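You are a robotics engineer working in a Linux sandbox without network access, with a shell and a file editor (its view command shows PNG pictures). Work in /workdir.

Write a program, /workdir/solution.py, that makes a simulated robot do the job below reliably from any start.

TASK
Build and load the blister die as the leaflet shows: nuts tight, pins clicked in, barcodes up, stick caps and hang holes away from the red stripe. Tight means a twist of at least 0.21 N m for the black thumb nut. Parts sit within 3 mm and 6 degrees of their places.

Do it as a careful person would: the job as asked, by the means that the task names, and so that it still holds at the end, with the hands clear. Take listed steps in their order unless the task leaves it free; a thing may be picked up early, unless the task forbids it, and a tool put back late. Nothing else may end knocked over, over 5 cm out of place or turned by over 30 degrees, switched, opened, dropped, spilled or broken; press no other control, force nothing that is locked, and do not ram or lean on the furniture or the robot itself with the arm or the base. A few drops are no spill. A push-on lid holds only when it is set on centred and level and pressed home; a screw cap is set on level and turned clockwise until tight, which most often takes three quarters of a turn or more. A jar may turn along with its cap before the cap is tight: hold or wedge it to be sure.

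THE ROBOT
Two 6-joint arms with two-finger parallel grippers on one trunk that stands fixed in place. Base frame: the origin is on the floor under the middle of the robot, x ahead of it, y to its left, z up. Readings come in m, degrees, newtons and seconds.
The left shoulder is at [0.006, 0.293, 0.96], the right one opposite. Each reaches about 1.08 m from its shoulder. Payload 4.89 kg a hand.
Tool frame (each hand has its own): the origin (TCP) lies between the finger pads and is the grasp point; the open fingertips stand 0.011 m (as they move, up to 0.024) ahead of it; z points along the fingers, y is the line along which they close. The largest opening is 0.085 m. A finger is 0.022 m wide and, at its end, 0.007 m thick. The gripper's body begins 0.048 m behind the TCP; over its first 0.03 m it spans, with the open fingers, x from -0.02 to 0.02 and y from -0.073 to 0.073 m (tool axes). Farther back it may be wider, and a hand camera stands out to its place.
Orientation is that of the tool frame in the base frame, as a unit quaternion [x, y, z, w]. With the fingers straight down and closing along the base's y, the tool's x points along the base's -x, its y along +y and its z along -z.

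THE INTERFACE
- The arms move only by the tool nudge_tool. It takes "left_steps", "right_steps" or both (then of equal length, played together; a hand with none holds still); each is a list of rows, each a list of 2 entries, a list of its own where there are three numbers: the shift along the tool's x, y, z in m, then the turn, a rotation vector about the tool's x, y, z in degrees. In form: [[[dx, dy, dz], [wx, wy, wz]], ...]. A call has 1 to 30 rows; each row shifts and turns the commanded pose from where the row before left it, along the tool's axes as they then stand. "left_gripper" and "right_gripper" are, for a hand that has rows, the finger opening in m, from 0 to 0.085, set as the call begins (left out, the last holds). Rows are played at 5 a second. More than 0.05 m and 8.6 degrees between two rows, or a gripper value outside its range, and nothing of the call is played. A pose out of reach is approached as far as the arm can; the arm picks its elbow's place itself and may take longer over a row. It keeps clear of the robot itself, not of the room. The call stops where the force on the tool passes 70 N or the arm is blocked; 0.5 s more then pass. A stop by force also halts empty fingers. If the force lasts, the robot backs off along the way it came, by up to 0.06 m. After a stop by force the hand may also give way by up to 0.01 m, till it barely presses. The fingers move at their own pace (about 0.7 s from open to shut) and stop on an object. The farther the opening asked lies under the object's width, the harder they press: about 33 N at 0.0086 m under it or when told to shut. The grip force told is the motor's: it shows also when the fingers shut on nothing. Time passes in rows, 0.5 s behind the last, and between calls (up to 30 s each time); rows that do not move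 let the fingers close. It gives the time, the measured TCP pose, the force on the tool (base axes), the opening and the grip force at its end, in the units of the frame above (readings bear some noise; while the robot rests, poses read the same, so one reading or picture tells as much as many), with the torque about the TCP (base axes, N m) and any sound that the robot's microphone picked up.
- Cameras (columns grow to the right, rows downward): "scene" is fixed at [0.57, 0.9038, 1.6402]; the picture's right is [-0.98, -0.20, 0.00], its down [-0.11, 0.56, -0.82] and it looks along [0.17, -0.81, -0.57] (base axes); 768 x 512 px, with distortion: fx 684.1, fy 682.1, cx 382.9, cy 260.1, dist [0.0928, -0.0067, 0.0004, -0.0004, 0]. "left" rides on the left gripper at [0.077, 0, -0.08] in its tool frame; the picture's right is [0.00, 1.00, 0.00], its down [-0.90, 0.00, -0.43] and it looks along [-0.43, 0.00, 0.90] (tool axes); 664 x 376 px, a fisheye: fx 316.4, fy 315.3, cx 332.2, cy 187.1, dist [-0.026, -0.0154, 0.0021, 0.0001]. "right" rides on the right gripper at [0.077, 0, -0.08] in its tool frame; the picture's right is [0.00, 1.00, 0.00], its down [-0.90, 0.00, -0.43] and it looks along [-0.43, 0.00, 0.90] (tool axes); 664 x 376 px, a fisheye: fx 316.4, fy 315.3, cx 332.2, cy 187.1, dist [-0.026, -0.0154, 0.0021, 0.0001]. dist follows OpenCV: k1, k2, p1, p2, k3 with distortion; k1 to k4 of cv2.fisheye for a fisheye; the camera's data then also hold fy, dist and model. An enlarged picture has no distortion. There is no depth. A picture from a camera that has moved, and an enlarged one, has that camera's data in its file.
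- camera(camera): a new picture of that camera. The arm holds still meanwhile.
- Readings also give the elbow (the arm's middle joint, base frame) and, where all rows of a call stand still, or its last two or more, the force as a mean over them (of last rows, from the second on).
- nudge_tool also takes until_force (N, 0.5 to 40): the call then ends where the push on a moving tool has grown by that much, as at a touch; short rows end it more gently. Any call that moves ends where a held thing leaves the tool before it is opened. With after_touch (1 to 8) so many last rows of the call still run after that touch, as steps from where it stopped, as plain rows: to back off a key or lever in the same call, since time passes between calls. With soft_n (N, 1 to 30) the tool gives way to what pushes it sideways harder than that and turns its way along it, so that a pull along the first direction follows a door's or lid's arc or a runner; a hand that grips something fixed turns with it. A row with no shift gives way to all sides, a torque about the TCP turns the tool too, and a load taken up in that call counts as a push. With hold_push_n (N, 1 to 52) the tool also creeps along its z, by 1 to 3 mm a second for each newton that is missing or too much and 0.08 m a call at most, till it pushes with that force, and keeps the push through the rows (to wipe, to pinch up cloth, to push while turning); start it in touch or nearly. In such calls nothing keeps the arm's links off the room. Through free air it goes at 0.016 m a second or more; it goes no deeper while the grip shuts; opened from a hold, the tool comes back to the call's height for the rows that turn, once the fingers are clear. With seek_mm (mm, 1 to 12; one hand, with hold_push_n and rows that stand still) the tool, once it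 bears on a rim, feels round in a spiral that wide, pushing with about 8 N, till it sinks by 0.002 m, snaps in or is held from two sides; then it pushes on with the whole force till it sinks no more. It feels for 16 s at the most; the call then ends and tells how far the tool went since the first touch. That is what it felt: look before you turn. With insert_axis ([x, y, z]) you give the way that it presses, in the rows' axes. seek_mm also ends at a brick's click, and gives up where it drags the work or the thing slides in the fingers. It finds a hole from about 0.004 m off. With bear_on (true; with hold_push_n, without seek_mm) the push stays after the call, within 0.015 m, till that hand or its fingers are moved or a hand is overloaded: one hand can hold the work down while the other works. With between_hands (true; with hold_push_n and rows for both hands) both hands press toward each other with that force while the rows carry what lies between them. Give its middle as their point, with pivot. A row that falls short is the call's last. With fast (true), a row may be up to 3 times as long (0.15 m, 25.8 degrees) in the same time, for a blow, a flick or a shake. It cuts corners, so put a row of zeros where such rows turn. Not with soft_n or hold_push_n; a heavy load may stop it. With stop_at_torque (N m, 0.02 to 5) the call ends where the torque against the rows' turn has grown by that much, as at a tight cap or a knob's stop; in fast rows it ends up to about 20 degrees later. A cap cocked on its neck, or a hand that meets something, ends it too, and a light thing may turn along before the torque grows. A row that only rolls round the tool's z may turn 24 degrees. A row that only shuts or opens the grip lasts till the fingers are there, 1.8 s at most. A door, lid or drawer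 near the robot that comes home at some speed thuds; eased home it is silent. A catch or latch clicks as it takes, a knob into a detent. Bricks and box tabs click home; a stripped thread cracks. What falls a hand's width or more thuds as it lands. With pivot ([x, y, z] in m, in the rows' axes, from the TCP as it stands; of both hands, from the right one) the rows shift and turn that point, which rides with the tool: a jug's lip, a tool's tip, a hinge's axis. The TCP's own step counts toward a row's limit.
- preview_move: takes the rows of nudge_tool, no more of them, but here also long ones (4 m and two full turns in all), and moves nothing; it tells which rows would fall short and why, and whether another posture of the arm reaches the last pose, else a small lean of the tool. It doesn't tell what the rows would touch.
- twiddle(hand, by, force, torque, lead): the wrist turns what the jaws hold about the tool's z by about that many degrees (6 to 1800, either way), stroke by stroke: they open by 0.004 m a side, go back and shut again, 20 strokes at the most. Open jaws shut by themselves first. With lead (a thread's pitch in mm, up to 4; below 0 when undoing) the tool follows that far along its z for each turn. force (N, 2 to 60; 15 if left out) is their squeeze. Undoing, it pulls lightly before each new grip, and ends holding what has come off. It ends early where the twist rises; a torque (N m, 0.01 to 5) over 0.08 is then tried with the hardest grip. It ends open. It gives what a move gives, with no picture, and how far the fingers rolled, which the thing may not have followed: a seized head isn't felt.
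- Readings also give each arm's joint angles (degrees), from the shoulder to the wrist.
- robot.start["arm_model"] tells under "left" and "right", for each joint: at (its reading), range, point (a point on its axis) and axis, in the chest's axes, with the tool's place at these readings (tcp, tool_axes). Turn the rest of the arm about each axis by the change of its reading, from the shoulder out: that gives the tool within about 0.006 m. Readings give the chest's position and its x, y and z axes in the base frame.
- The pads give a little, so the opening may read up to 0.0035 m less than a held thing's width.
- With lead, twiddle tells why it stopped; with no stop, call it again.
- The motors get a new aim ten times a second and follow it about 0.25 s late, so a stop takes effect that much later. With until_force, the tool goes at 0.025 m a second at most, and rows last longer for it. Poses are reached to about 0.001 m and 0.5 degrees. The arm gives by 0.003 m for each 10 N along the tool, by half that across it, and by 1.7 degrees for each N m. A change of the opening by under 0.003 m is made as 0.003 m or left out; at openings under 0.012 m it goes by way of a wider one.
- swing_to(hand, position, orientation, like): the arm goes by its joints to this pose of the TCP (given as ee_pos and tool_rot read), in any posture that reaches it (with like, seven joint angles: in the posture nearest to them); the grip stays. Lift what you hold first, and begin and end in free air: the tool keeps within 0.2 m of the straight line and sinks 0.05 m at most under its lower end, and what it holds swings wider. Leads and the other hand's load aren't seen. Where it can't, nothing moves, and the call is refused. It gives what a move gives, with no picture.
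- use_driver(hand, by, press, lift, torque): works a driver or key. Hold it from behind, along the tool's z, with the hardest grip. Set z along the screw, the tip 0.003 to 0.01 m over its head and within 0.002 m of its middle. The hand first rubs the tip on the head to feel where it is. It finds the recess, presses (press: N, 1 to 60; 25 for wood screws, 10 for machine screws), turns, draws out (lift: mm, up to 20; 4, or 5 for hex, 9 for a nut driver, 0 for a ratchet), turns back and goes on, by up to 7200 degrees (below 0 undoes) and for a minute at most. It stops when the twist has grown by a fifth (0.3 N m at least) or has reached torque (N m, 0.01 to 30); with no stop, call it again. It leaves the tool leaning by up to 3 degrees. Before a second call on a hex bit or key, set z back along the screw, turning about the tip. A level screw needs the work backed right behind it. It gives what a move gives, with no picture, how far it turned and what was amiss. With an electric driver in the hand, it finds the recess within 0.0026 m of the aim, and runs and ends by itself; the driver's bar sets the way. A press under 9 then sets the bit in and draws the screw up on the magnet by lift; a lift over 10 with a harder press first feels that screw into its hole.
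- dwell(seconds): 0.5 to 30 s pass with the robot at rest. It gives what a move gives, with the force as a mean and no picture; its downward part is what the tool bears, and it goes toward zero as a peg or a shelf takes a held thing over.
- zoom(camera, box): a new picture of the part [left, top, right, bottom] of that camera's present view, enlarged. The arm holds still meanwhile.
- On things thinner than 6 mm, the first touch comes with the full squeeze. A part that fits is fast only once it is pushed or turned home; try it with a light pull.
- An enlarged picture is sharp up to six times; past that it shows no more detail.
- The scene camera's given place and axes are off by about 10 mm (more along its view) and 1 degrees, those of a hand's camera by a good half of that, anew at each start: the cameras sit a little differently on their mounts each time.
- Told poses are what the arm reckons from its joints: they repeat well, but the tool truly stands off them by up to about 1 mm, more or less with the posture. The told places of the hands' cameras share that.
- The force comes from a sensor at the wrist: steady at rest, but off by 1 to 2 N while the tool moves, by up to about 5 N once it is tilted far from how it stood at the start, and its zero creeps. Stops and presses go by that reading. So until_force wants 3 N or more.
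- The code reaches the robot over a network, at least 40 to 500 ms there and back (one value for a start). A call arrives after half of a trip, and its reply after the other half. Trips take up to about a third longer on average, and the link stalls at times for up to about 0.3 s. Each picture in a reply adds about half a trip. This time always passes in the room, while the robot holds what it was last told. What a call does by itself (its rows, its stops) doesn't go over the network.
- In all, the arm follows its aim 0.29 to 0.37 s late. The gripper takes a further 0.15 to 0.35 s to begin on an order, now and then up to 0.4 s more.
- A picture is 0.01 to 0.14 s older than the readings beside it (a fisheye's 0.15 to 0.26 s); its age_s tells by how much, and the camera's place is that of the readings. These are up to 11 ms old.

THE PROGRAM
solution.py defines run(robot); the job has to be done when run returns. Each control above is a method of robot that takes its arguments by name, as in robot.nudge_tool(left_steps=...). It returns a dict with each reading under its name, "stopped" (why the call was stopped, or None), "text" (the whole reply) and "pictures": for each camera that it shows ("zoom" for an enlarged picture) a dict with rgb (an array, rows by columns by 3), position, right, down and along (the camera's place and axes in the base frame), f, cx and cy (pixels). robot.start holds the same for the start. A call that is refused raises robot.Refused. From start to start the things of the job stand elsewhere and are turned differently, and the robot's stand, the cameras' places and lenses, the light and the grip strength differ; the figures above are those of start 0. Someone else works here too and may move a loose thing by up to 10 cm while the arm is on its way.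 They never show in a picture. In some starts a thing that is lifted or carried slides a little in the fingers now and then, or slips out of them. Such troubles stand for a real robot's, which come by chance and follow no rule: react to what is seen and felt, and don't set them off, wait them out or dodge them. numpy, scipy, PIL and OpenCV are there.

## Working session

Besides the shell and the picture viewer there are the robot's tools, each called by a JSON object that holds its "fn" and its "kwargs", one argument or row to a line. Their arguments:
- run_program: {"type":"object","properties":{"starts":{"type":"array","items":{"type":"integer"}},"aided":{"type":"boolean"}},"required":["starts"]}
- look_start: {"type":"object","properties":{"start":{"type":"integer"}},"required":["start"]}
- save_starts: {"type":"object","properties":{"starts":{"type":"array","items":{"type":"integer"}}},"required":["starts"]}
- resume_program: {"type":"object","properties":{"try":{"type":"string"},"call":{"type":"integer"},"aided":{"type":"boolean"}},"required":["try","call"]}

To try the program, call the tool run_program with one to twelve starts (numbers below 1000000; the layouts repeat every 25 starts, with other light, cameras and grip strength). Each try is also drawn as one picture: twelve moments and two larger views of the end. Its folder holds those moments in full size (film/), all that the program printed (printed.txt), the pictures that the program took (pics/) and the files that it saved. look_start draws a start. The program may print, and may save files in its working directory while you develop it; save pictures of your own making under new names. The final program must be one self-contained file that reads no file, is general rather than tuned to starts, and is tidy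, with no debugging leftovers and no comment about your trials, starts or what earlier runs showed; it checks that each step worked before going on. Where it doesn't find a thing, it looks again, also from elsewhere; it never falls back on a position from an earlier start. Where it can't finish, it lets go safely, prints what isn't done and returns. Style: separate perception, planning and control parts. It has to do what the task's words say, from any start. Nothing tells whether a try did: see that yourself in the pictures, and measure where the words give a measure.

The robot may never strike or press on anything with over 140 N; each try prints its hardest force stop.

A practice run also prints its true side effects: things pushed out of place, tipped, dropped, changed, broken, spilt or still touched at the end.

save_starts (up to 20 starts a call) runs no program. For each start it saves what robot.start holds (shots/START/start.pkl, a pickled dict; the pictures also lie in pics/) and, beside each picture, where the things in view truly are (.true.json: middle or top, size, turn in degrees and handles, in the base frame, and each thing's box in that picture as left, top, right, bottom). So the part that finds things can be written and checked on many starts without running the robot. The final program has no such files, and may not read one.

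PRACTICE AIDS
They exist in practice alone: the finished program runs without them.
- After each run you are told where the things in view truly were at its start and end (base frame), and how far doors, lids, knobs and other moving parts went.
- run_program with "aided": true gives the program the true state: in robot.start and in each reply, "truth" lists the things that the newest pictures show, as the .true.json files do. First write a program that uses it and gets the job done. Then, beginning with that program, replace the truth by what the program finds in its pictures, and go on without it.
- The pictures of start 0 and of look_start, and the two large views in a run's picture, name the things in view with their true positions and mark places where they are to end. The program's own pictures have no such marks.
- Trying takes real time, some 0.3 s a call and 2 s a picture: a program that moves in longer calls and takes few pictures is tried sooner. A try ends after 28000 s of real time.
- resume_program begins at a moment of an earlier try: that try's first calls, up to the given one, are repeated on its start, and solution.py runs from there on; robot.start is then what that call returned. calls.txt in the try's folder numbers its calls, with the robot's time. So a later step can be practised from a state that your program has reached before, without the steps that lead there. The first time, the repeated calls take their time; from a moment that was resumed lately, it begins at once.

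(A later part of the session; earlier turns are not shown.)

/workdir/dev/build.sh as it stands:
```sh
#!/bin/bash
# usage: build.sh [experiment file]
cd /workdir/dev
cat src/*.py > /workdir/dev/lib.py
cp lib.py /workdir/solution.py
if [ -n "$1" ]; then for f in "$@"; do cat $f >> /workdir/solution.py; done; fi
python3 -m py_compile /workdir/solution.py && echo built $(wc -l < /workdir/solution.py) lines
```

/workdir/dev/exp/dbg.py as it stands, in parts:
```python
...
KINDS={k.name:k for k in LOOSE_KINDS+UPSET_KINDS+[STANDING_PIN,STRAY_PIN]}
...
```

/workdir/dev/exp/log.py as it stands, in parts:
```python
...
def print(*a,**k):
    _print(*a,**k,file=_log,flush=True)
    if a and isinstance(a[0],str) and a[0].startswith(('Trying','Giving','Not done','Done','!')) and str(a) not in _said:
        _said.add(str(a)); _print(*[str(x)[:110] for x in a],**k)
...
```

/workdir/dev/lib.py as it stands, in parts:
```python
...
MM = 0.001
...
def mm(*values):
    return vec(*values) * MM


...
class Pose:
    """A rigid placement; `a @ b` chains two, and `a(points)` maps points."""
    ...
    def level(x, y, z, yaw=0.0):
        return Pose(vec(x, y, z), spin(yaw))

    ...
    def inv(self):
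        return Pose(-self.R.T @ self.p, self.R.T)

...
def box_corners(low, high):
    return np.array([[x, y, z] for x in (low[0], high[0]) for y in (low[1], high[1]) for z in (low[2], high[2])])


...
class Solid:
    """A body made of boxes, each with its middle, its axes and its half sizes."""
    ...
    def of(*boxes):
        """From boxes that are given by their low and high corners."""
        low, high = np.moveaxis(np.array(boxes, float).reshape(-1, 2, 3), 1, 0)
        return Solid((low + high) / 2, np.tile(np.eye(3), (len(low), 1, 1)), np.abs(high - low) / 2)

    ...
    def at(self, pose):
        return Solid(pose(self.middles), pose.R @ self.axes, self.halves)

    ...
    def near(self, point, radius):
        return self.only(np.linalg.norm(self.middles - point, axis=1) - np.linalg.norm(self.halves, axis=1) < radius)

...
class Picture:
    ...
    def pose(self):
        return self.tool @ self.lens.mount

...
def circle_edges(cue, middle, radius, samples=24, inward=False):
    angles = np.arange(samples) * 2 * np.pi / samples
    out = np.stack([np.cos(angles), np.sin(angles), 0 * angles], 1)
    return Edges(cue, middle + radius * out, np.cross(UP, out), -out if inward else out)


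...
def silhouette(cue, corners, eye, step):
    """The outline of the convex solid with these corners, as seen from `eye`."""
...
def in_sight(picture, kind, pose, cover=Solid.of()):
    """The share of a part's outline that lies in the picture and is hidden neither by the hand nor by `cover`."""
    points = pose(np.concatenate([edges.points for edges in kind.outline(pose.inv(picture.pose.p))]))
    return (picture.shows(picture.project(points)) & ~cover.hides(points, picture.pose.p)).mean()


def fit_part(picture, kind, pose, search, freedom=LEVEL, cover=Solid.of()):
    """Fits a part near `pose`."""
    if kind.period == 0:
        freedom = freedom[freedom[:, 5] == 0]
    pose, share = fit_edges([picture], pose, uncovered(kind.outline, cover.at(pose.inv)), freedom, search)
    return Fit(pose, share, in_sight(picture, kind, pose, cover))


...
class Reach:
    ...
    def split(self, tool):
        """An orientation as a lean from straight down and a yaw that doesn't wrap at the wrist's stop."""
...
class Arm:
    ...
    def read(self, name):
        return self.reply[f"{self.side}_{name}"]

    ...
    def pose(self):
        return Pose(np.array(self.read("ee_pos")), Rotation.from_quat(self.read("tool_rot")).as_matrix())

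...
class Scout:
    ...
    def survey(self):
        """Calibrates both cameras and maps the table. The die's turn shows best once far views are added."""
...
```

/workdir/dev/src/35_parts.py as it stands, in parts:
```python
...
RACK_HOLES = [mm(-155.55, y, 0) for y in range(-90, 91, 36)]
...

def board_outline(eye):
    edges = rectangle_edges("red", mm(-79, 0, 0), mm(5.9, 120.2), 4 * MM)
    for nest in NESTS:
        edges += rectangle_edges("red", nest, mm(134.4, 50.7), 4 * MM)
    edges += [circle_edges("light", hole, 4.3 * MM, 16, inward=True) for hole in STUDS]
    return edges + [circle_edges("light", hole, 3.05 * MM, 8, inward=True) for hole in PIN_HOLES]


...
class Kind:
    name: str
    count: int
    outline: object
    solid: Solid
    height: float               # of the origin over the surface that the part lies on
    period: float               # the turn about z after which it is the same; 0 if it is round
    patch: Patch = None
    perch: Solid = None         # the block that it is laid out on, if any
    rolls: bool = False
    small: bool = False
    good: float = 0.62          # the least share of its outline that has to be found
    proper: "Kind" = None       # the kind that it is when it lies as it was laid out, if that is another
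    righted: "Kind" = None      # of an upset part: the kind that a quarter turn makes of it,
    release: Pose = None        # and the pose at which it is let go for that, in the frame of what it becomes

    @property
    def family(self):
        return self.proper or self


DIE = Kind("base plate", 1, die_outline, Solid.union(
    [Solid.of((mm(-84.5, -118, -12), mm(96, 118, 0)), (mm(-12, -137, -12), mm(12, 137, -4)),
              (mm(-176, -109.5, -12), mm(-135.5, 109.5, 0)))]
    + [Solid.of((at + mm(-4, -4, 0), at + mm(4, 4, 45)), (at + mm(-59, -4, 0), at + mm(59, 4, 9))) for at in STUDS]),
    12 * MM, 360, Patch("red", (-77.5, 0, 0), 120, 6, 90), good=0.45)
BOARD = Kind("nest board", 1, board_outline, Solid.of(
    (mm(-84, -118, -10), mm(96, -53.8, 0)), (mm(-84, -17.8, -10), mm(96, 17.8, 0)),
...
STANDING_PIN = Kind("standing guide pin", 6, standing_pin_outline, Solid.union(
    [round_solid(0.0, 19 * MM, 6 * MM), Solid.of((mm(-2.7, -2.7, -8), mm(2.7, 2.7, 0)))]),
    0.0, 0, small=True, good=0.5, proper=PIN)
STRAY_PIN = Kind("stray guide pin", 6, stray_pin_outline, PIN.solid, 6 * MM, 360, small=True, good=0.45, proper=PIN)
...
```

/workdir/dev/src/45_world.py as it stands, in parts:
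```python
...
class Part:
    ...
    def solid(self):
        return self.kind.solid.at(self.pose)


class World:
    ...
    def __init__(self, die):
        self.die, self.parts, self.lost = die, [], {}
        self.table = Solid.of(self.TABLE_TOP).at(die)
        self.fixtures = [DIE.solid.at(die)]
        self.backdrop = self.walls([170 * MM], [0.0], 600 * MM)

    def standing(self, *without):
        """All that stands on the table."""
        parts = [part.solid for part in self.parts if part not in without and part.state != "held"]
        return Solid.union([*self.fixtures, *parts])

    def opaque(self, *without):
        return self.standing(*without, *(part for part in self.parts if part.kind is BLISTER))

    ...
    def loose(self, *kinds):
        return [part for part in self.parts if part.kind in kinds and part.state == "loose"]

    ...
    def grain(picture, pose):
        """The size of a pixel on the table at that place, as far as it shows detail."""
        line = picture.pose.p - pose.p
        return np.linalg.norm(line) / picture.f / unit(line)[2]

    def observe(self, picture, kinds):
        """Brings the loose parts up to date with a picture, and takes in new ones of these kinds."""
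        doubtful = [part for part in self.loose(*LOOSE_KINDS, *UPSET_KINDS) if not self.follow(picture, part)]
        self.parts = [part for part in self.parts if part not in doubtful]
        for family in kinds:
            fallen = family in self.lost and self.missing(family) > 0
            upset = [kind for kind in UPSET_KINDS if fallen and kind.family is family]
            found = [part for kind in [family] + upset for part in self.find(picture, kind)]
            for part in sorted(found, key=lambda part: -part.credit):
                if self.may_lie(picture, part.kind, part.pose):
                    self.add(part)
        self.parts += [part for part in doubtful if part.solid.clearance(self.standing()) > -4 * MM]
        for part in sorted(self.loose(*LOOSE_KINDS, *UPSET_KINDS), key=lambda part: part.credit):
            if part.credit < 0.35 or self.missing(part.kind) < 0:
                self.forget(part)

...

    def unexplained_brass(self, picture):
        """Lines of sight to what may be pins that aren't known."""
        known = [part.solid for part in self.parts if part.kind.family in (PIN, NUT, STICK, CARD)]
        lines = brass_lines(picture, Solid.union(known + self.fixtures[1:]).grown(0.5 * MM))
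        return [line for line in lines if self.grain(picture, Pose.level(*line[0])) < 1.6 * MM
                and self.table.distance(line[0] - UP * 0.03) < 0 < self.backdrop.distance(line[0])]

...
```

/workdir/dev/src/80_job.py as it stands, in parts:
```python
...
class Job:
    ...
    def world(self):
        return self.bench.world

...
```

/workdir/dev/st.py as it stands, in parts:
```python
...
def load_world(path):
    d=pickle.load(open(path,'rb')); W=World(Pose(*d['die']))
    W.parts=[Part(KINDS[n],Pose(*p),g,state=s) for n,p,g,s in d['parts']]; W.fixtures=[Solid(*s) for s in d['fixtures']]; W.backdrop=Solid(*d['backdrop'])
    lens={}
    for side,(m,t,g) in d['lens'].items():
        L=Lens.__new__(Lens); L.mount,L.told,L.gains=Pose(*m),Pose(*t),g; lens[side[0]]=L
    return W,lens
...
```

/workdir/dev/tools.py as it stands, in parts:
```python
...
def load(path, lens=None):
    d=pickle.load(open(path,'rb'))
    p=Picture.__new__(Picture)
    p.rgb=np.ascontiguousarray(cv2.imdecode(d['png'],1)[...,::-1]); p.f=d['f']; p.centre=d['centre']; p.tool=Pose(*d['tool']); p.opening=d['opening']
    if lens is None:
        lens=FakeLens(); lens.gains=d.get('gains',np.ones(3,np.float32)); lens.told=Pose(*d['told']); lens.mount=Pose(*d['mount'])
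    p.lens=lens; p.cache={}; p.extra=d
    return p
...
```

View /workdir/out/a.png

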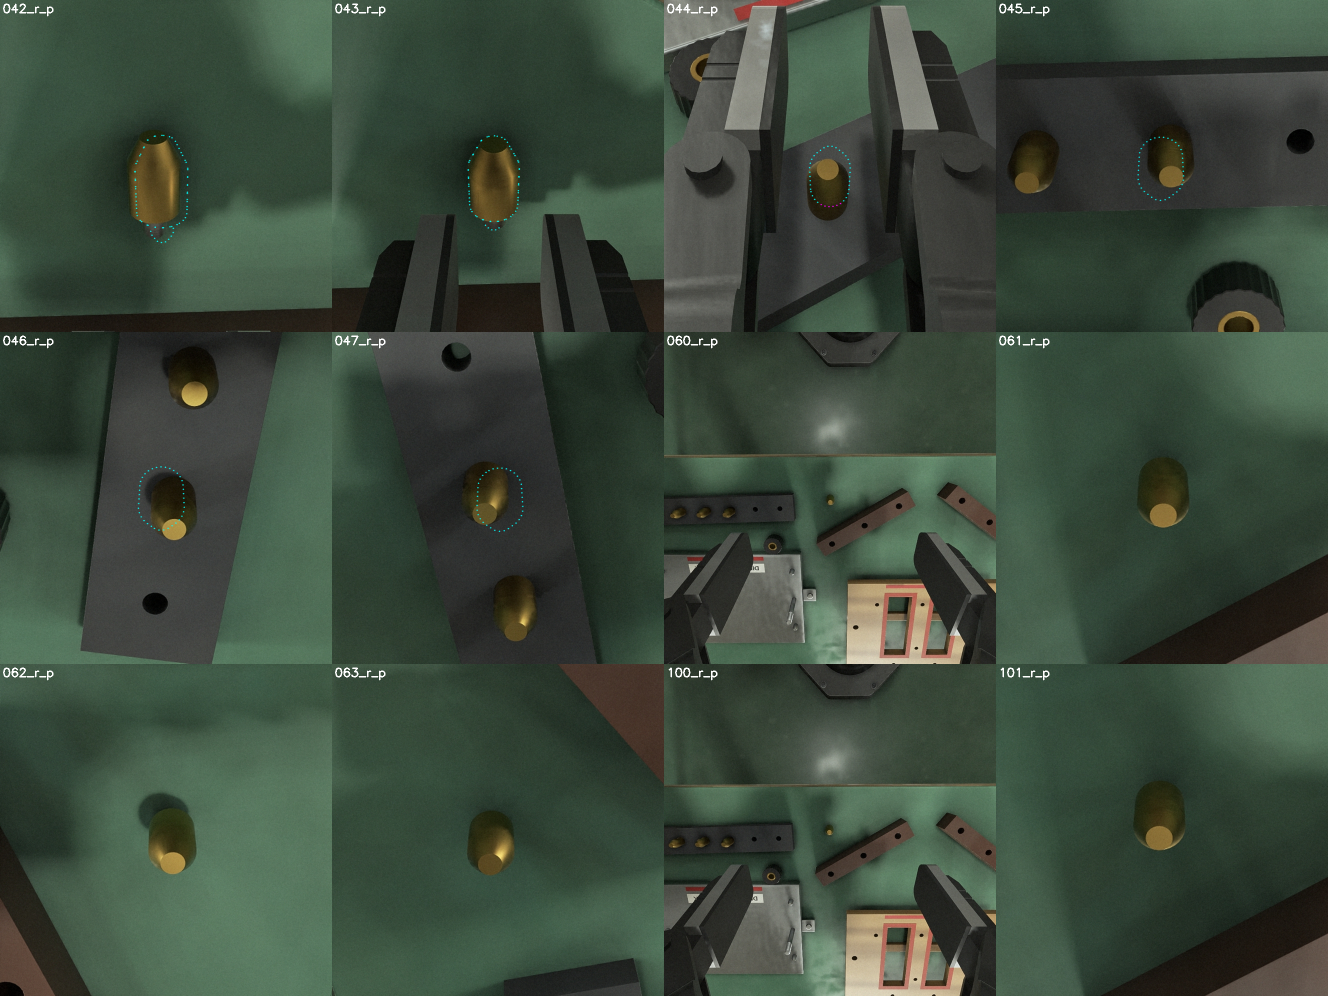

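```bash
cd /workdir/runs; sed -n 1,44p 032_start212/log.txt | cut -c1-150; for d in 031* 032*; do echo -n "$d: "; awk '/^= clear_round/{exit} /seen .* standing guide pin/{printf "%s ", $0}' $d/log.txt | sed -E 's/ +seen [0-9]+ standing guide pin//g; s/ 0\. ?\]/]/g; s/ -?0\.0 \([0-9. ]+\)//g' | cut -c1-230; echo; done
```

```text
survey [ 0.8051 -0.2502  0.752 ] {}
= g True 103.9 pic 25
  seen 26 guide pin [0.2 0.5 0. ] 1.8 (0.95 1.00)
  seen 27 guide pin [0.3 0.1 0. ] 0.1 (0.97 1.00)
take guide pin right t=150.1 pic=27 at [-111.   -2.   -6.] yaw 76 lean 0 w 27.2 cost 2.4+0.1 
  feel t=153.0 d=[-0.2 -0.3  1.5] r=[-0.1 -0.1 -0.1] w=33.6 g=0.0 F=[ 0.6 -0.4  0.9]
  shut w=27.2 g=42.9
lay down at [ -50. -175.   -6.]
  feel t=168.6 d=[-0.1 -0.5  0.5] r=[ 0.1 -0.   0.4] w=27.2 g=42.7 F=[ 0.6 -0.5  1.9]
  seen 28 guide pin [-1.2 -6.6  0. ] -0.5 (1.00 1.00)
  seen 29 guide pin [0.5 0.5 0. ] 0.2 (0.97 1.00)
take guide pin right t=184.7 pic=29 at [ -44. -176.   -6.] yaw 90 lean 24 w 11.8 cost 0.8+0.5 
  feel t=187.6 d=[-0.3  0.8  1.7] r=[-0.1  0.3  0.2] w=17.6 g=0.0 F=[ 0.5 -0.7  1.6]
  shut w=11.5 g=42.4
  feel t=203.6 d=[-0.5  0.2 -0.1] r=[-0.3 -0.2  0.2] w=11.5 g=43.0 F=[ 0.1 -2.2 -0.5]
  seen 30 standing guide pin [-0.1 -0.3  0. ] 0.0 (0.95 1.00)
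= rack_pins True 208.2 pic 30
  seen 31 guide pin [-0.1 -1.3  0. ] 1.7 (0.99 1.00)
  seen 32 guide pin [-0.2  0.   0. ] -0.1 (1.00 1.00)
take guide pin right t=220.0 pic=32 at [ 140. -130.   -6.] yaw 175 lean 16 w 11.8 cost 0.0+0.0 
  feel t=222.6 d=[0.2 0.6 2. ] r=[ 0.1 -0.5  0.1] w=17.6 g=0.6 F=[-0.5  0.   2.5]
  shut w=11.5 g=43.0
  feel t=241.4 d=[-0.1 -0.   1.1] r=[0.3 0.1 0.4] w=11.5 g=42.9 F=[ 0.1  0.9 -0.5]
  seen 33 standing guide pin [-0.3 -0.1  0. ] 0.0 (0.87 0.61)
= rack_pins True 246.4 pic 33
  seen 34 guide pin [ 0.3 -0.6  0. ] 0.2 (0.99 1.00)
  seen 35 guide pin [0.3 0.5 0. ] -0.3 (1.00 1.00)
take guide pin right t=256.2 pic=35 at [-60. 137.  -6.] yaw 63 lean 20 w 11.8 cost 0.2+0.8 
  feel t=259.0 d=[ 0.5 -0.2  1.8] r=[ 0.1 -0.1 -0.1] w=17.6 g=0.0 F=[ 0.7 -0.8  1.4]
  shut w=11.5 g=42.6
  feel t=279.8 d=[0.5 1.3 0.1] r=[-0.3 -0.2 -0.4] w=11.5 g=42.8 F=[1.1 0.2 0.8]
  seen 36 standing guide pin [-0.   0.4  0. ] 0.0 (0.97 1.00)
= rack_pins True 284.4 pic 36
  seen 37 guide pin [ 0.2 -0.3  0. ] -0.1 (1.00 1.00)
  seen 38 guide pin [ 0.2 -0.2  0. ] 0.2 (0.98 1.00)
take guide pin right t=301.5 pic=38 at [-224.  230.   -6.] yaw 72 lean 20 w 11.8 cost 0.2+0.8 
  feel t=304.4 d=[-0.6  0.1  1.6] r=[-0.3  0.2 -0.3] w=17.6 g=0.0 F=[ 0.7 -1.1  1.3]
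  shut w=12.0 g=43.0
  feel t=323.6 d=[-0.1  0.1  0.4] r=[ 0.2 -0.4  0.2] w=12.0 g=43.1 F=[ 1.6 -0.9  3.9]
  seen 39 standing guide pin [-2.2  0.5  0. ] 0.0 (1.00 1.00)
= rack_pins True 328.8 pic 39
  seen 40 guide pin [-0.8 -0.6  0. ] 2.5 (0.95 1.00)
  seen 41 guide pin [ 0.  -0.1  0. ] -0.6 (0.96 1.00)
take guide pin right t=340.6 pic=41 at [150.  14.  -6.] yaw -36 lean 10 w 11.8 cost 1.5+0.9 
031_start105:  [0. 0.] [-0.5 -0.6 ] [-0.6  0.8 ] [-0.5  0.4 ] [0. 0.] [-0.2 -0.5 ] [0.2 0.2] [ 0.7 -0.1 ] [-0.8  1.3 ] [-0.6  0.4 ] [-0.5 -0.3 ] [-0.3 -0.5 ] 

031_start108:  [ 0.8 -1.  ] [ 1.5 -0.  ] [0.1 0.1] [0.8 0.4] [ 0.4 -0.7 ] [0.6 0.9] 

031_start110:  [-0.5 -0.  ] [-0.1  0.  ] [-1.4 -0.3 ] [-0.4  0.3 ] [0.4 0.2] [-0.4  0.1 ] 

031_start111:  [0.3 0.3] [0.  0.4] [-0.2  0.5 ] [-0.2 -0.2 ] [ 0.4 -1.2 ] 

031_start114:  [ 1.7 -0.6 ] [-1.6  1.1 ] [-1.4  1.2 ] [0.1 2.4] [0.8 2.2] [-1.9  0.8 ] 

031_start118:  [-1.1  0.9 ] [-1.1  1.4 ] [0. 0.] [-0.6 -0.  ] [-0.9  0.1 ] [-0.9  0.2 ] [0. 0.] [-0.1 -0.2 ] [0. 0.] [0.4 0.9] [0. 0.] [-0.7  0.1 ] 

031_start120:  [0. 0.] [ 4. -1. ] [ 1.5 -2.5 ] [0. 0.] [ 2.6 -1.1 ] [0. 0.] [1.6 0. ] [0.5 0.1] [0.6 0.9] [-1.2  0.6 ] [-1.3  1.3 ] [-0.6  0.5 ] [-0.9  1.6 ] 

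031_start121:  [-0.8 -0.4 ] [-0.1 -0.2 ] [0.5 0.1] [ 0.1 -0.7 ] [1.  0.3] [ 1.2 -1.1 ] 

031_start122:  [-0.6 -0.5 ] [-0.7  1.3 ] [-1.5  1.3 ] [-0.6  1.7 ] [-0.8  0.7 ] [-0.6  1.6 ] [-0.8  0.7 ] [0. 0.] 

031_start124:  [0.8 0.1] [ 0.4 -0.3 ] [ 0.1 -0.8 ] [0.6 0.2] [ 0.7 -0.  ] [0.5 0.1] 

032_start200:  [-0.8 -0.8 ] [0.3 1. ] [-1.4  0.6 ] [0.6 1.4] [0.3 1.1] [-0.1  1.  ] 

032_start201:  [0.4 0.2] [-0.4  1.5 ] [0.1 0.4] [-0.1  0.7 ] [0.4 1.3] [-0.7  1.9 ] 

032_start202:  [ 1.3 -0.8 ] [-0.8  1.1 ] [-1.8  1.7 ] [-1.2  1.3 ] [-1.5  1.3 ] 

032_start203:  [0. 0.] [-0.2 -0.1 ] [0. 0.] [-0.2 -0.  ] [-0.1 -0.3 ] [ 0.3 -0.8 ] [0. 0.] [-0.2 -0.1 ] [-0.1  0.2 ] [0.2 0.2] [0.6 0.3] [0.8 0.2] 

032_start204:  [-0.4  0.3 ] [-0.3  0.5 ] [-0.7  0.7 ] [-0.5  0.6 ] [-1.2  0.5 ] [-1.   0.5 ] 

032_start206:  [-0.6 -0.2 ] [-0.8  0.1 ] [-0.3  0.1 ] [0.9 0.9] [-0.5  1.6 ] [-1.1  0.6 ] 

032_start207:  [-1.   0.3 ] [ 0.8 -1.  ] [-0.1  0.6 ] [-0.3 -1.  ] [-0.3 -1.2 ] [ 1.2 -0.5 ] 

032_start209:  [1.  0.6] [ 0.5 -0.6 ] [-0.  -0.2 ] [-0.1 -0.7 ] [ 1.3 -0.7 ] [ 0.2 -0.7 ] 

032_start212:  [-0.1 -0.3 ] [-0.3 -0.1 ] [-0.   0.4 ] [-2.2  0.5 ] [-3.1  2.2 ] [-3.6  2.6 ] [-3.7  2.4 ] [-3.4  2.5 ] [-3.7  2.7 ] 

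032_start220:  [-0.8 -0.4 ] [ 0.2 -0.5 ] [0. 0.] [-0.9 -0.7 ] [-0.9 -1.  ] [-0.1 -0.7 ] [-0.1 -0.8 ] 
```

```bash
cd /workdir/runs; for d in 0*; do [ -f $d/log.txt ] && awk -v d=$d '/forget .*pin held/{h=$0; n=1; next} n&&/pin_at|scan .* False/{print d, h, "->", $0; n=0}' $d/log.txt; done | sed -E 's/ +/ /g; s/forget //; s/guide pin//g; s/pic [0-9]+//' | cut -c1-150; ls | wc -l; grep -l "left the tool\|slipped" */log.txt | wc -l; ls */log.txt | wc -l
```

```text
022_start68 standing  held [-64. -56. 59.]  -> pin_at [-109. -35. -6.] [-0.41 -0.91 0.01] 
025_start66  held [-160. -79. 50.]  -> scan  False pic 30 143.1
025_start66  held [-78. -80. 50.]  -> pin_at [-74. -85. 6.] [ 0.63 -0.77 -0. ] stray 
025_start85  held [-119. 188. 46.]  -> pin_at [-132. 142. -5.] [-0.54 -0.84 0. ] 
031_start111  held [-155. 54. 24.]  -> pin_at [-155. 54. 4.] [ 0.01 -0.01 -1. ] standing 
031_start121  held [-143. -117. 49.]  -> pin_at [-100. -81. -5.] [-0.09 -1. 0.03] 
032_start201 standing  held [-155. 55. 60.]  -> pin_at [-155. 56. 8.] [ 0.01 -0.02 1. ] standing 
032_start202  held [-202. 153. 54.]  -> scan  False pic 30 170.7
93
31
60
```

```bash
cd /workdir/dev; grep -n -B8 -A12 "fell short" /workdir/runs/032_start207/log.txt | cut -c1-170; grep -n -B8 -A8 "didn't shut" /workdir/runs/032_start209/log.txt | cut -c1-170; grep -n -B8 -A8 "fell short" /workdir/runs/032_start212/log.txt | cut -c1-170
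```

```text
108-  regrip 27.3 17.6 z 63.5
109-  regrip 26.7 18.0 z 62.0
110-  regrip 26.7 18.1 z 60.9
111-  regrip 26.7 18.1 z 58.9
112-  regrip 26.7 38.5 z 58.9
113-  draw_up True 0.01 [36, 43] z 58.8
114-= screw_on_nut True 803.9 pic 69
115-  seen 70 thumb nut [-0.4 -0.7  0. ] 0.0 (1.00 1.00)
116:  move trouble the right arm fell short of its aim [10.1 -1.3  0. ] [ 0.1  0.  -1.6] 809.9
117:Trying again: the right arm fell short of its aim
118-recover right [-154.  184.   65.]  False
119-  seen 72 thumb nut [0.5 0.2 0. ] 0.0 (1.00 1.00)
120-  seen 73 thumb nut [-0.2 -0.1  0. ] 0.0 (1.00 1.00)
121-take thumb nut right t=821.4 pic=73 at [-145.  189.    4.] yaw 81 lean 0 w 28.0 cost 0.0+0.0 
122-  feel t=824.3 d=[ 0.   0.2 -0.4] r=[0.3 0.1 0.1] w=34.0 g=0.0 F=[-0.6 -0.6 -0.5]
123-  feel t=841.1 d=[-0.5  0.7  2.8] r=[ 0.1  0.  -0.2] w=27.3 g=38.7 F=[-0.4  0.2 -0.5]
124-  feel t=856.4 d=[ 0.1 -0.5  0.3] r=[ 0.2  0.1 -0.3] w=34.0 g=0.1 F=[-0.6 -0.6 -0.8]
125-  regrip 27.3 17.6 z 69.1
126-  regrip 27.3 18.1 z 67.5
127-  regrip 26.7 18.1 z 66.1
128-  regrip 26.7 17.7 z 64.5
129-  regrip 26.7 17.9 z 63.3
233-take blister right t=1185.0 pic=105 at [ 126. -410.   19.] yaw 6 lean 10 w 50.0 cost 0.5+0.3 
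234-  feel t=1187.0 d=[ 0.2 -0.2 -0.4] r=[-0.1  0.3  0.1] w=56.3 g=0.0 F=[ 0.3 -0.2  0.2]
235-    [1189.0] w=47.6 g=11.1 ['stopped in row 1 (right hand): the held thing left the tool; the commanded pose is now the']
236-    [1190.3] w=47.3 g=0.9 ['stopped in row 5 (right hand): the held thing left the tool; the commanded pose is now the']
237-  shut w=47.3 g=0.9
238-  forget blister loose [ 126. -410.   19.] pic 105
239-  add blister [ 126. -411.   19.] 6 pic 106
240-  scan blister True pic 106 1197.7
241:Trying again: the fingers didn't shut on a blister as they should
242-recover right [  66. -403.  198.]  False
243-  seen 108 blister [0.3 0.2 0. ] 0.0 (1.00 1.00)
244-  seen 109 blister [ 0.1 -0.   0. ] 0.0 (0.86 1.00)
245-take blister right t=1209.2 pic=109 at [ 127. -411.   19.] yaw 6 lean 10 w 50.0 cost 0.5+0.4 
246-  feel t=1211.2 d=[-0.3 -0.5  0. ] r=[0.2 0.5 0.1] w=56.3 g=0.1 F=[-0.1  0.6 -0.1]
247-  shut w=44.4 g=5.8
248-  feel t=1226.5 d=[-0.5 -0.   0.4] r=[-0.1 -0.3  0.2] w=44.4 g=5.0 F=[ 0.5 -0.6  1.4]
249-  seen 111 blister [-0.3 -0.4  0. ] -0.5 (0.75 1.00)
283-  regrip 26.9 19.9 z 64.2
284-  regrip 26.9 16.2 z 63.1
285-  regrip 26.9 20.1 z 61.3
286-  regrip 26.9 20.7 z 60.1
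287-  regrip 26.9 20.8 z 58.6
288-  regrip 27.2 42.7 z 58.5
289-  draw_up True -0.01 [19, 25, 30, 30, 37] z 58.4
290-= screw_on_nut True 1700.0 pic 185
291:  move trouble the right arm fell short of its aim [ -3.4 -17.1  -2.9] [ 1.6 -0.1 -2.1] 1707.5
292:Trying again: the right arm fell short of its aim
293-recover right [185. 238.  77.]  False
294-  seen 187 thumb nut [ 1.9 -1.2  0. ] -0.0 (1.00 1.00)
295-  seen 188 thumb nut [ 0.3 -0.3  0. ] -0.0 (1.00 1.00)
296-take thumb nut right t=1721.9 pic=188 at [208. 235.   4.] yaw 57 lean 40 w 28.0 cost 2.0+1.0 
297-  feel t=1724.5 d=[-0.3 -0.7  0.1] r=[ 0.2 -0.3  0.2] w=34.4 g=0.1 F=[ 0.1 -0.2 -1.3]
298-  feel t=1740.6 d=[-0.1  0.3  5.2] r=[ 0.1 -0.  -0.3] w=27.2 g=42.1 F=[-0.1 -1.2 -0.6]
299-    [1745.2] w=27.2 g=41.2 ['the right tool went since the first touch: [0.0001, 0.0, 0.0]', 'stopped in row 3 (right hand): it sank and bears again, or is held from 
300-  seek t=1745.2 d=[-0.3  0.5  2.1] r=[0.  0.1 0.1] w=27.2 g=41.2 F=[ 0.6 -1.2 -0.7]
```

```bash
cd /workdir/dev; cat st.py; cat exp/dbg.py; grep -n "RACK_HOLES\|fixtures\[0\]" src/*.py dry2.py; sed -n 1,140p dry2.py
```

```text
from ev1 import *
KINDS={k.name:k for k in LOOSE_KINDS+UPSET_KINDS+[STANDING_PIN,STRAY_PIN]}
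def load_world(path):
    d=pickle.load(open(path,'rb')); W=World(Pose(*d['die']))
    W.parts=[Part(KINDS[n],Pose(*p),g,state=s) for n,p,g,s in d['parts']]; W.fixtures=[Solid(*s) for s in d['fixtures']]; W.backdrop=Solid(*d['backdrop'])
    lens={}
    for side,(m,t,g) in d['lens'].items():
        L=Lens.__new__(Lens); L.mount,L.told,L.gains=Pose(*m),Pose(*t),g; lens[side[0]]=L
    return W,lens
def pics_of(d,lens,pat='*'):
    return [load(f,lens[f.split('/')[-1][4]]) for f in sorted(glob.glob(f'{d}/[0-9][0-9][0-9]_{pat}.pk'))]
def crop(p,point,size=120,out=240):
    u,v=p.project(point); return cv2.resize(cv2.getRectSubPix(p.rgb,(size,size),(float(u),float(v))),(out,out),interpolation=cv2.INTER_CUBIC)

import pickle, time, glob
np.set_printoptions(precision=4, suppress=True, linewidth=200)
def keep(pic, name, **extra):
    ok, buf = cv2.imencode('.jpg', pic.rgb[..., ::-1], [cv2.IMWRITE_JPEG_QUALITY, 98, cv2.IMWRITE_JPEG_SAMPLING_FACTOR, cv2.IMWRITE_JPEG_SAMPLING_FACTOR_444])
    pickle.dump(dict(png=buf, f=pic.f, centre=pic.centre, tool=(pic.tool.p, pic.tool.R), told=(pic.lens.told.p, pic.lens.told.R), mount=(pic.lens.mount.p, pic.lens.mount.R), gains=pic.lens.gains, opening=pic.opening, **extra), open(name + '.pk', 'wb'))
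    return pic
def extra_text(reply):
    return [l for l in reply['text'].split('\n') if l.strip() and not l.startswith(('time', 'left', 'right', 'chest', 'truth', 'stops so far'))]
def state(arm, tag='', ref=None):
    ref = ref or arm.aim
    d = (arm.pose.p - ref.p)*1000
    print(f"{tag} t={arm.reply['time']} d={d.round(1)} r={turn_of(arm.pose.R@ref.R.T).round(1)} w={arm.opening*1000:.1f} g={arm.read('finger_force')} F={arm.force} T={arm.read('ft_torque')}", extra_text(arm.reply) or '')
KINDS={k.name:k for k in LOOSE_KINDS+UPSET_KINDS+[STANDING_PIN,STRAY_PIN]}
def now(b): return max(b.right.reply["time"],b.left.reply["time"])
def dump_state(b, name='state'):
    W=b.world; P=lambda p:(p.p,p.R); S=lambda s:(s.middles,s.axes,s.halves)
    d=dict(die=P(W.die), parts=[(p.kind.name,P(p.pose),p.grain,p.state) for p in W.parts], fixtures=[S(s) for s in W.fixtures], backdrop=S(W.backdrop), lost={k.name:v for k,v in W.lost.items()},
           lens={a.side:(P(a.lens.mount),P(a.lens.told),a.lens.gains) for a in (b.right,b.left)}, arm=b.arm.side, time=LAST_T[0] or now(b))
    pickle.dump(d,open(name+'.st','wb'))
LAST_T=[0]
def load_state(b, path):
    d=pickle.load(open(path,'rb')); W=b.world=World(Pose(*d['die']))
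    W.parts=[Part(KINDS[n],Pose(*p),g,state=s) for n,p,g,s in d['parts']]; W.fixtures=[Solid(*s) for s in d['fixtures']]; W.backdrop=Solid(*d['backdrop'])
    W.lost={KINDS[k]:v for k,v in d.get('lost',{}).items()}
    for a in (b.right,b.left):
        m,t,g=d['lens'][a.side]; a.lens.mount,a.lens.told,a.lens.gains=Pose(*m),Pose(*t),g
    b.arm=getattr(b,d['arm'])
_look=Arm.look; _n=[0]; TAG=['p']; EXTRA={}
def _logged_look(self, points=None):
    p=_look(self,points); _n[0]+=1
    keep(p, f'{_n[0]:03d}_{self.side[0]}_{TAG[0]}',**EXTRA); return p
Arm.look=_logged_look
_close=Bench.close_look
def _close_look(b,kind,pose):
    EXTRA.update(kind=kind.name,pose=(pose.p,pose.R))
    try: return _close(b,kind,pose)
    finally: EXTRA.clear()
Bench.close_look=_close_look
def find_state(robot):
    t=robot.start['time']; p=np.array(robot.start['right_ee_pos']); best=None
    for f in sorted(glob.glob('/workdir/runs/*/*.st'),reverse=True):
        d=pickle.load(open(f,'rb')); tt=d.get('time') or -9
        if abs(tt-t)<1.5 and (best is None or abs(tt-t)<best[0]-0.01): best=(abs(tt-t),f)
    print('! state',best); return best[1]
def begin(robot,path=None):
    if robot.start['time']<1:
        j=Job(robot); j.scout.survey(); j.bench.use(j.arm); return j
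    then=robot.start; robot.start=pickle.load(open('/workdir/shots/0/start.pkl','rb')); j=Job(robot); robot.start=then
    for a in (j.bench.right,j.bench.left): a.reply=then; a.aim=a.pose
    load_state(j.bench,path or find_state(robot)); return j
def fmt(P): return f'{(P.p*1000).round(1)} {turn_of(P.R).round(1)}'
src/35_parts.py:14:RACK_HOLES = [mm(-155.55, y, 0) for y in range(-90, 91, 36)]
src/35_parts.py:25:    holes = [circle_edges("light", hole, 3.25 * MM, 12, inward=True) for hole in RACK_HOLES]
src/45_world.py:114:        others = Solid.union([self.fixtures[0], *blocks, *(part.solid for part in self.parts if part not in lesser)])
src/45_world.py:175:        holes = [(hole, "loose") for hole in self.die(RACK_HOLES)]
src/57_relay.py:87:        from_rack = np.linalg.norm(world.die(RACK_HOLES) - part.pose.p, axis=1).min()
src/80_job.py:85:        holes = [hole for hole in self.world.die(RACK_HOLES) if taken.distance(hole) > 5 * MM]
"""Dry runs on surveyed worlds."""
import dry,os,sys,glob
from st import load_world
seen={}
for d in sorted(glob.glob('/workdir/runs/0[1-9][0-9]_*'),reverse=True):
    n=int(d.split('start')[1])%25
    if n not in seen and os.path.exists(d+'/survey.st'): seen[n]=d
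dry.truth_world=lambda n: load_world(seen[n]+'/survey.st')[0]
for n in map(int,sys.argv[2:]): dry.dry(n,float(sys.argv[1]))
```

```bash
cd /workdir/dev; python3 - <<'E'
def sub(p,*pairs):
    s=open(p).read()
    for a,b in pairs:
        assert s.count(a)==1,(p,a,s.count(a))
        s=s.replace(a,b)
    open(p,'w').write(s)
sub('src/35_parts.py',
('RACK_HOLES = [mm(-155.55, y, 0) for y in range(-90, 91, 36)]\n',
 'RACK_PLACE = Pose.level(*mm(-155.55, 0, 0))             # where the pin rack is laid out; it is loose and may slide\nRACK_HOLES = [mm(0, y, 0) for y in range(-90, 91, 36)]\n'),
('inward=True) for hole in RACK_HOLES]','inward=True) for hole in RACK_PLACE(RACK_HOLES)]'),
('def board_outline(eye):','''def rack_outline(eye):
    holes = [circle_edges("light", hole, 3.25 * MM, 12, inward=True) for hole in RACK_HOLES]
    return holes + [silhouette("red", box_corners(mm(-20, -109, -12), mm(20, 109, 0)), eye, 4 * MM)]


def board_outline(eye):'''),
('''(mm(-12, -137, -12), mm(12, 137, -4)),
              (mm(-176, -109.5, -12), mm(-135.5, 109.5, 0)))]''','''(mm(-12, -137, -12), mm(12, 137, -4)))]'''),
('BOARD = Kind("nest board"','RACK = Kind("pin rack", 1, rack_outline, Solid.of((mm(-20.3, -109.5, -12), mm(20.3, 109.5, 0))), 12 * MM, 180)\nBOARD = Kind("nest board"'))
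sub('src/45_world.py',
('''        self.die, self.parts, self.lost = die, [], {}
''','''        self.rack = Part(RACK, die @ RACK_PLACE, state="home")
        self.die, self.parts, self.lost = die, [self.rack], {}
'''),
('''    def standing(self, *without):''','''    @property
    def rack_holes(self):
        return self.rack.pose(RACK_HOLES)

    def standing(self, *without):'''),
('''takes in new ones of these kinds."""
''','''takes in new ones of these kinds."""
        self.follow_rack(picture)
'''),
('''    def unexplained_brass(self''','''    def follow_rack(self, picture):
        """Notes where the rack has slid to, with the pins in it; returns whether the picture shows that."""
        rack = self.rack
        if self.grain(picture, rack.pose) > 0.8 * MM or in_sight(picture, RACK, rack.pose) < 0.7:
            return False
        fit = fit_part(picture, RACK, rack.pose, 10 * MM, cover=self.opaque(rack).near(rack.pose.p, 0.2))
        if fit.merit < RACK.good:
            return False
        rack.pose = fit.pose
        for pin in self.loose(STANDING_PIN):
            pin.pose = Pose.level(*min(self.rack_holes, key=lambda hole: np.linalg.norm(hole - pin.pose.p)))
        return True

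    def unexplained_brass(self'''),
('for hole in self.die(RACK_HOLES)]','for hole in self.rack_holes]'))
sub('src/57_relay.py',('world.die(RACK_HOLES)','world.rack_holes'))
sub('src/80_job.py',('self.world.die(RACK_HOLES)','self.world.rack_holes'))
sub('st.py',('[STANDING_PIN,STRAY_PIN]}','[STANDING_PIN,STRAY_PIN,RACK]}'),
("W.backdrop=Solid(*d['backdrop'])\n","W.backdrop=Solid(*d['backdrop'])\n    W.rack=next((p for p in W.parts if p.kind is RACK),W.rack); W.parts=[W.rack]+[p for p in W.parts if p is not W.rack]; W.fixtures[0]=DIE.solid.at(W.die)\n"))
sub('exp/dbg.py',('[STANDING_PIN,STRAY_PIN]}','[STANDING_PIN,STRAY_PIN,RACK]}'),
("    W.lost={KINDS","    W.rack=next((p for p in W.parts if p.kind is RACK),W.rack); W.parts=[W.rack]+[p for p in W.parts if p is not W.rack]; W.fixtures[0]=DIE.solid.at(W.die)\n    W.lost={KINDS"))
E
./build.sh
cat > t23.py <<'E'
from st import *
import sys,os
for d in sorted(glob.glob('/workdir/runs/'+sys.argv[1])):
    sts=sorted(glob.glob(d+'/t*.st'))
    W,lens=load_world(d+'/survey.st'); out=[]
    for f in sorted(glob.glob(d+'/[0-9][0-9][0-9]_*.pk')):
        p=load(f,lens[f.split('/')[-1][4]])
        if 'kind' in p.extra or p.f>900: continue
        r=W.rack
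        if W.grain(p,r.pose)>0.8*MM or in_sight(p,RACK,r.pose)<0.7: continue
        fit=fit_part(p,RACK,r.pose,10*MM,cover=W.opaque(r).near(r.pose.p,0.2)); e=r.pose.inv@fit.pose
        out.append(f"{f.split('/')[-1][:5]}({e.p[0]*1e3:.1f},{e.p[1]*1e3:.1f},{e.yaw:.1f}|{fit.share:.2f})")
    print(d[-8:],' '.join(out[:int(sys.argv[2])]),flush=True)
E
python3 t23.py '032_*' 22; python3 t23.py '031_start120' 40
```

```text
built 2356 lines
start200 003_r(0.0,-0.1,0.1|0.88) 004_r(0.2,0.2,-0.1|0.88) 020_l(0.5,-0.5,0.4|0.96) 021_l(0.2,-0.5,0.4|0.97)
start201 003_r(0.2,0.1,0.0|0.90) 004_r(0.1,-0.1,-0.0|0.90) 020_l(0.3,-0.1,0.0|0.95) 021_l(-0.1,-0.2,0.1|0.93) 086_r(0.2,2.0,0.0|0.61)
start202 003_r(-0.2,-0.1,0.1|0.90) 004_r(-0.2,0.1,-0.1|0.94) 020_l(0.5,-0.1,-0.1|0.95) 021_l(0.2,0.0,-0.1|0.92) 022_l(0.2,0.1,-0.1|0.96) 056_r(1.3,0.8,-0.2|0.68) 059_r(0.6,0.2,0.2|0.66) 068_r(0.3,-2.4,0.2|0.71) 088_r(0.3,-0.9,0.1|0.77) 120_r(-0.0,0.1,0.1|0.77) 224_r(0.8,0.6,0.1|0.90) 227_r(0.7,0.9,0.3|0.86) 232_r(0.2,0.8,0.3|0.75) 248_r(0.4,0.6,0.2|0.94)
start203 003_r(0.3,-0.1,0.0|0.95) 004_r(0.1,0.0,-0.1|0.93) 020_l(0.0,-0.2,-0.0|0.94) 021_l(-0.2,0.2,-0.0|0.97) 028_r(-0.0,0.2,0.1|0.98) 029_r(0.0,-0.2,-0.1|0.87)
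start204 003_r(0.1,0.2,0.0|0.92) 004_r(0.1,-0.0,-0.1|0.92) 020_l(0.7,-0.8,0.0|0.96) 021_l(0.6,-0.8,0.1|0.97) 022_l(0.6,-0.6,0.1|0.96)
start206 003_r(0.1,-0.2,0.1|0.90) 004_r(0.2,-0.0,-0.0|0.91) 020_l(0.2,-1.4,0.6|0.94) 021_l(0.0,-1.3,0.6|0.96)
start207 003_r(0.1,-0.2,0.0|0.94) 004_r(0.1,0.2,-0.1|0.93) 020_l(-0.1,-0.0,0.3|0.96) 021_l(-0.4,-0.0,0.3|1.00)
start209 003_r(0.3,-0.0,0.1|0.92) 004_r(0.1,0.1,-0.1|0.94) 020_l(-0.0,1.0,0.5|0.96) 021_l(-0.1,1.1,0.5|0.98)
start212 003_r(0.4,0.3,0.0|0.97) 004_r(0.2,-0.2,0.0|0.89) 020_l(0.1,-0.1,-0.0|0.95) 021_l(0.0,-0.4,0.0|0.99) 049_r(-1.8,2.3,1.4|0.67) 054_r(-2.3,2.4,1.6|0.71)
start220 003_r(0.4,-0.1,0.1|0.98) 004_r(0.1,-0.1,0.1|0.93) 008_r(0.4,0.2,-0.1|0.96) 020_l(0.1,-0.0,-0.0|0.96) 021_l(0.1,-0.2,0.0|0.95)
start120 003_r(0.5,1.3,0.0|0.94) 010_r(0.0,2.0,0.0|0.97) 016_r(1.0,1.3,0.0|0.95) 017_r(-0.9,1.6,-0.1|0.98) 033_l(1.1,-3.8,2.1|0.97) 034_l(0.9,-3.6,2.2|0.97) 035_l(0.7,-4.0,2.2|0.99)
```

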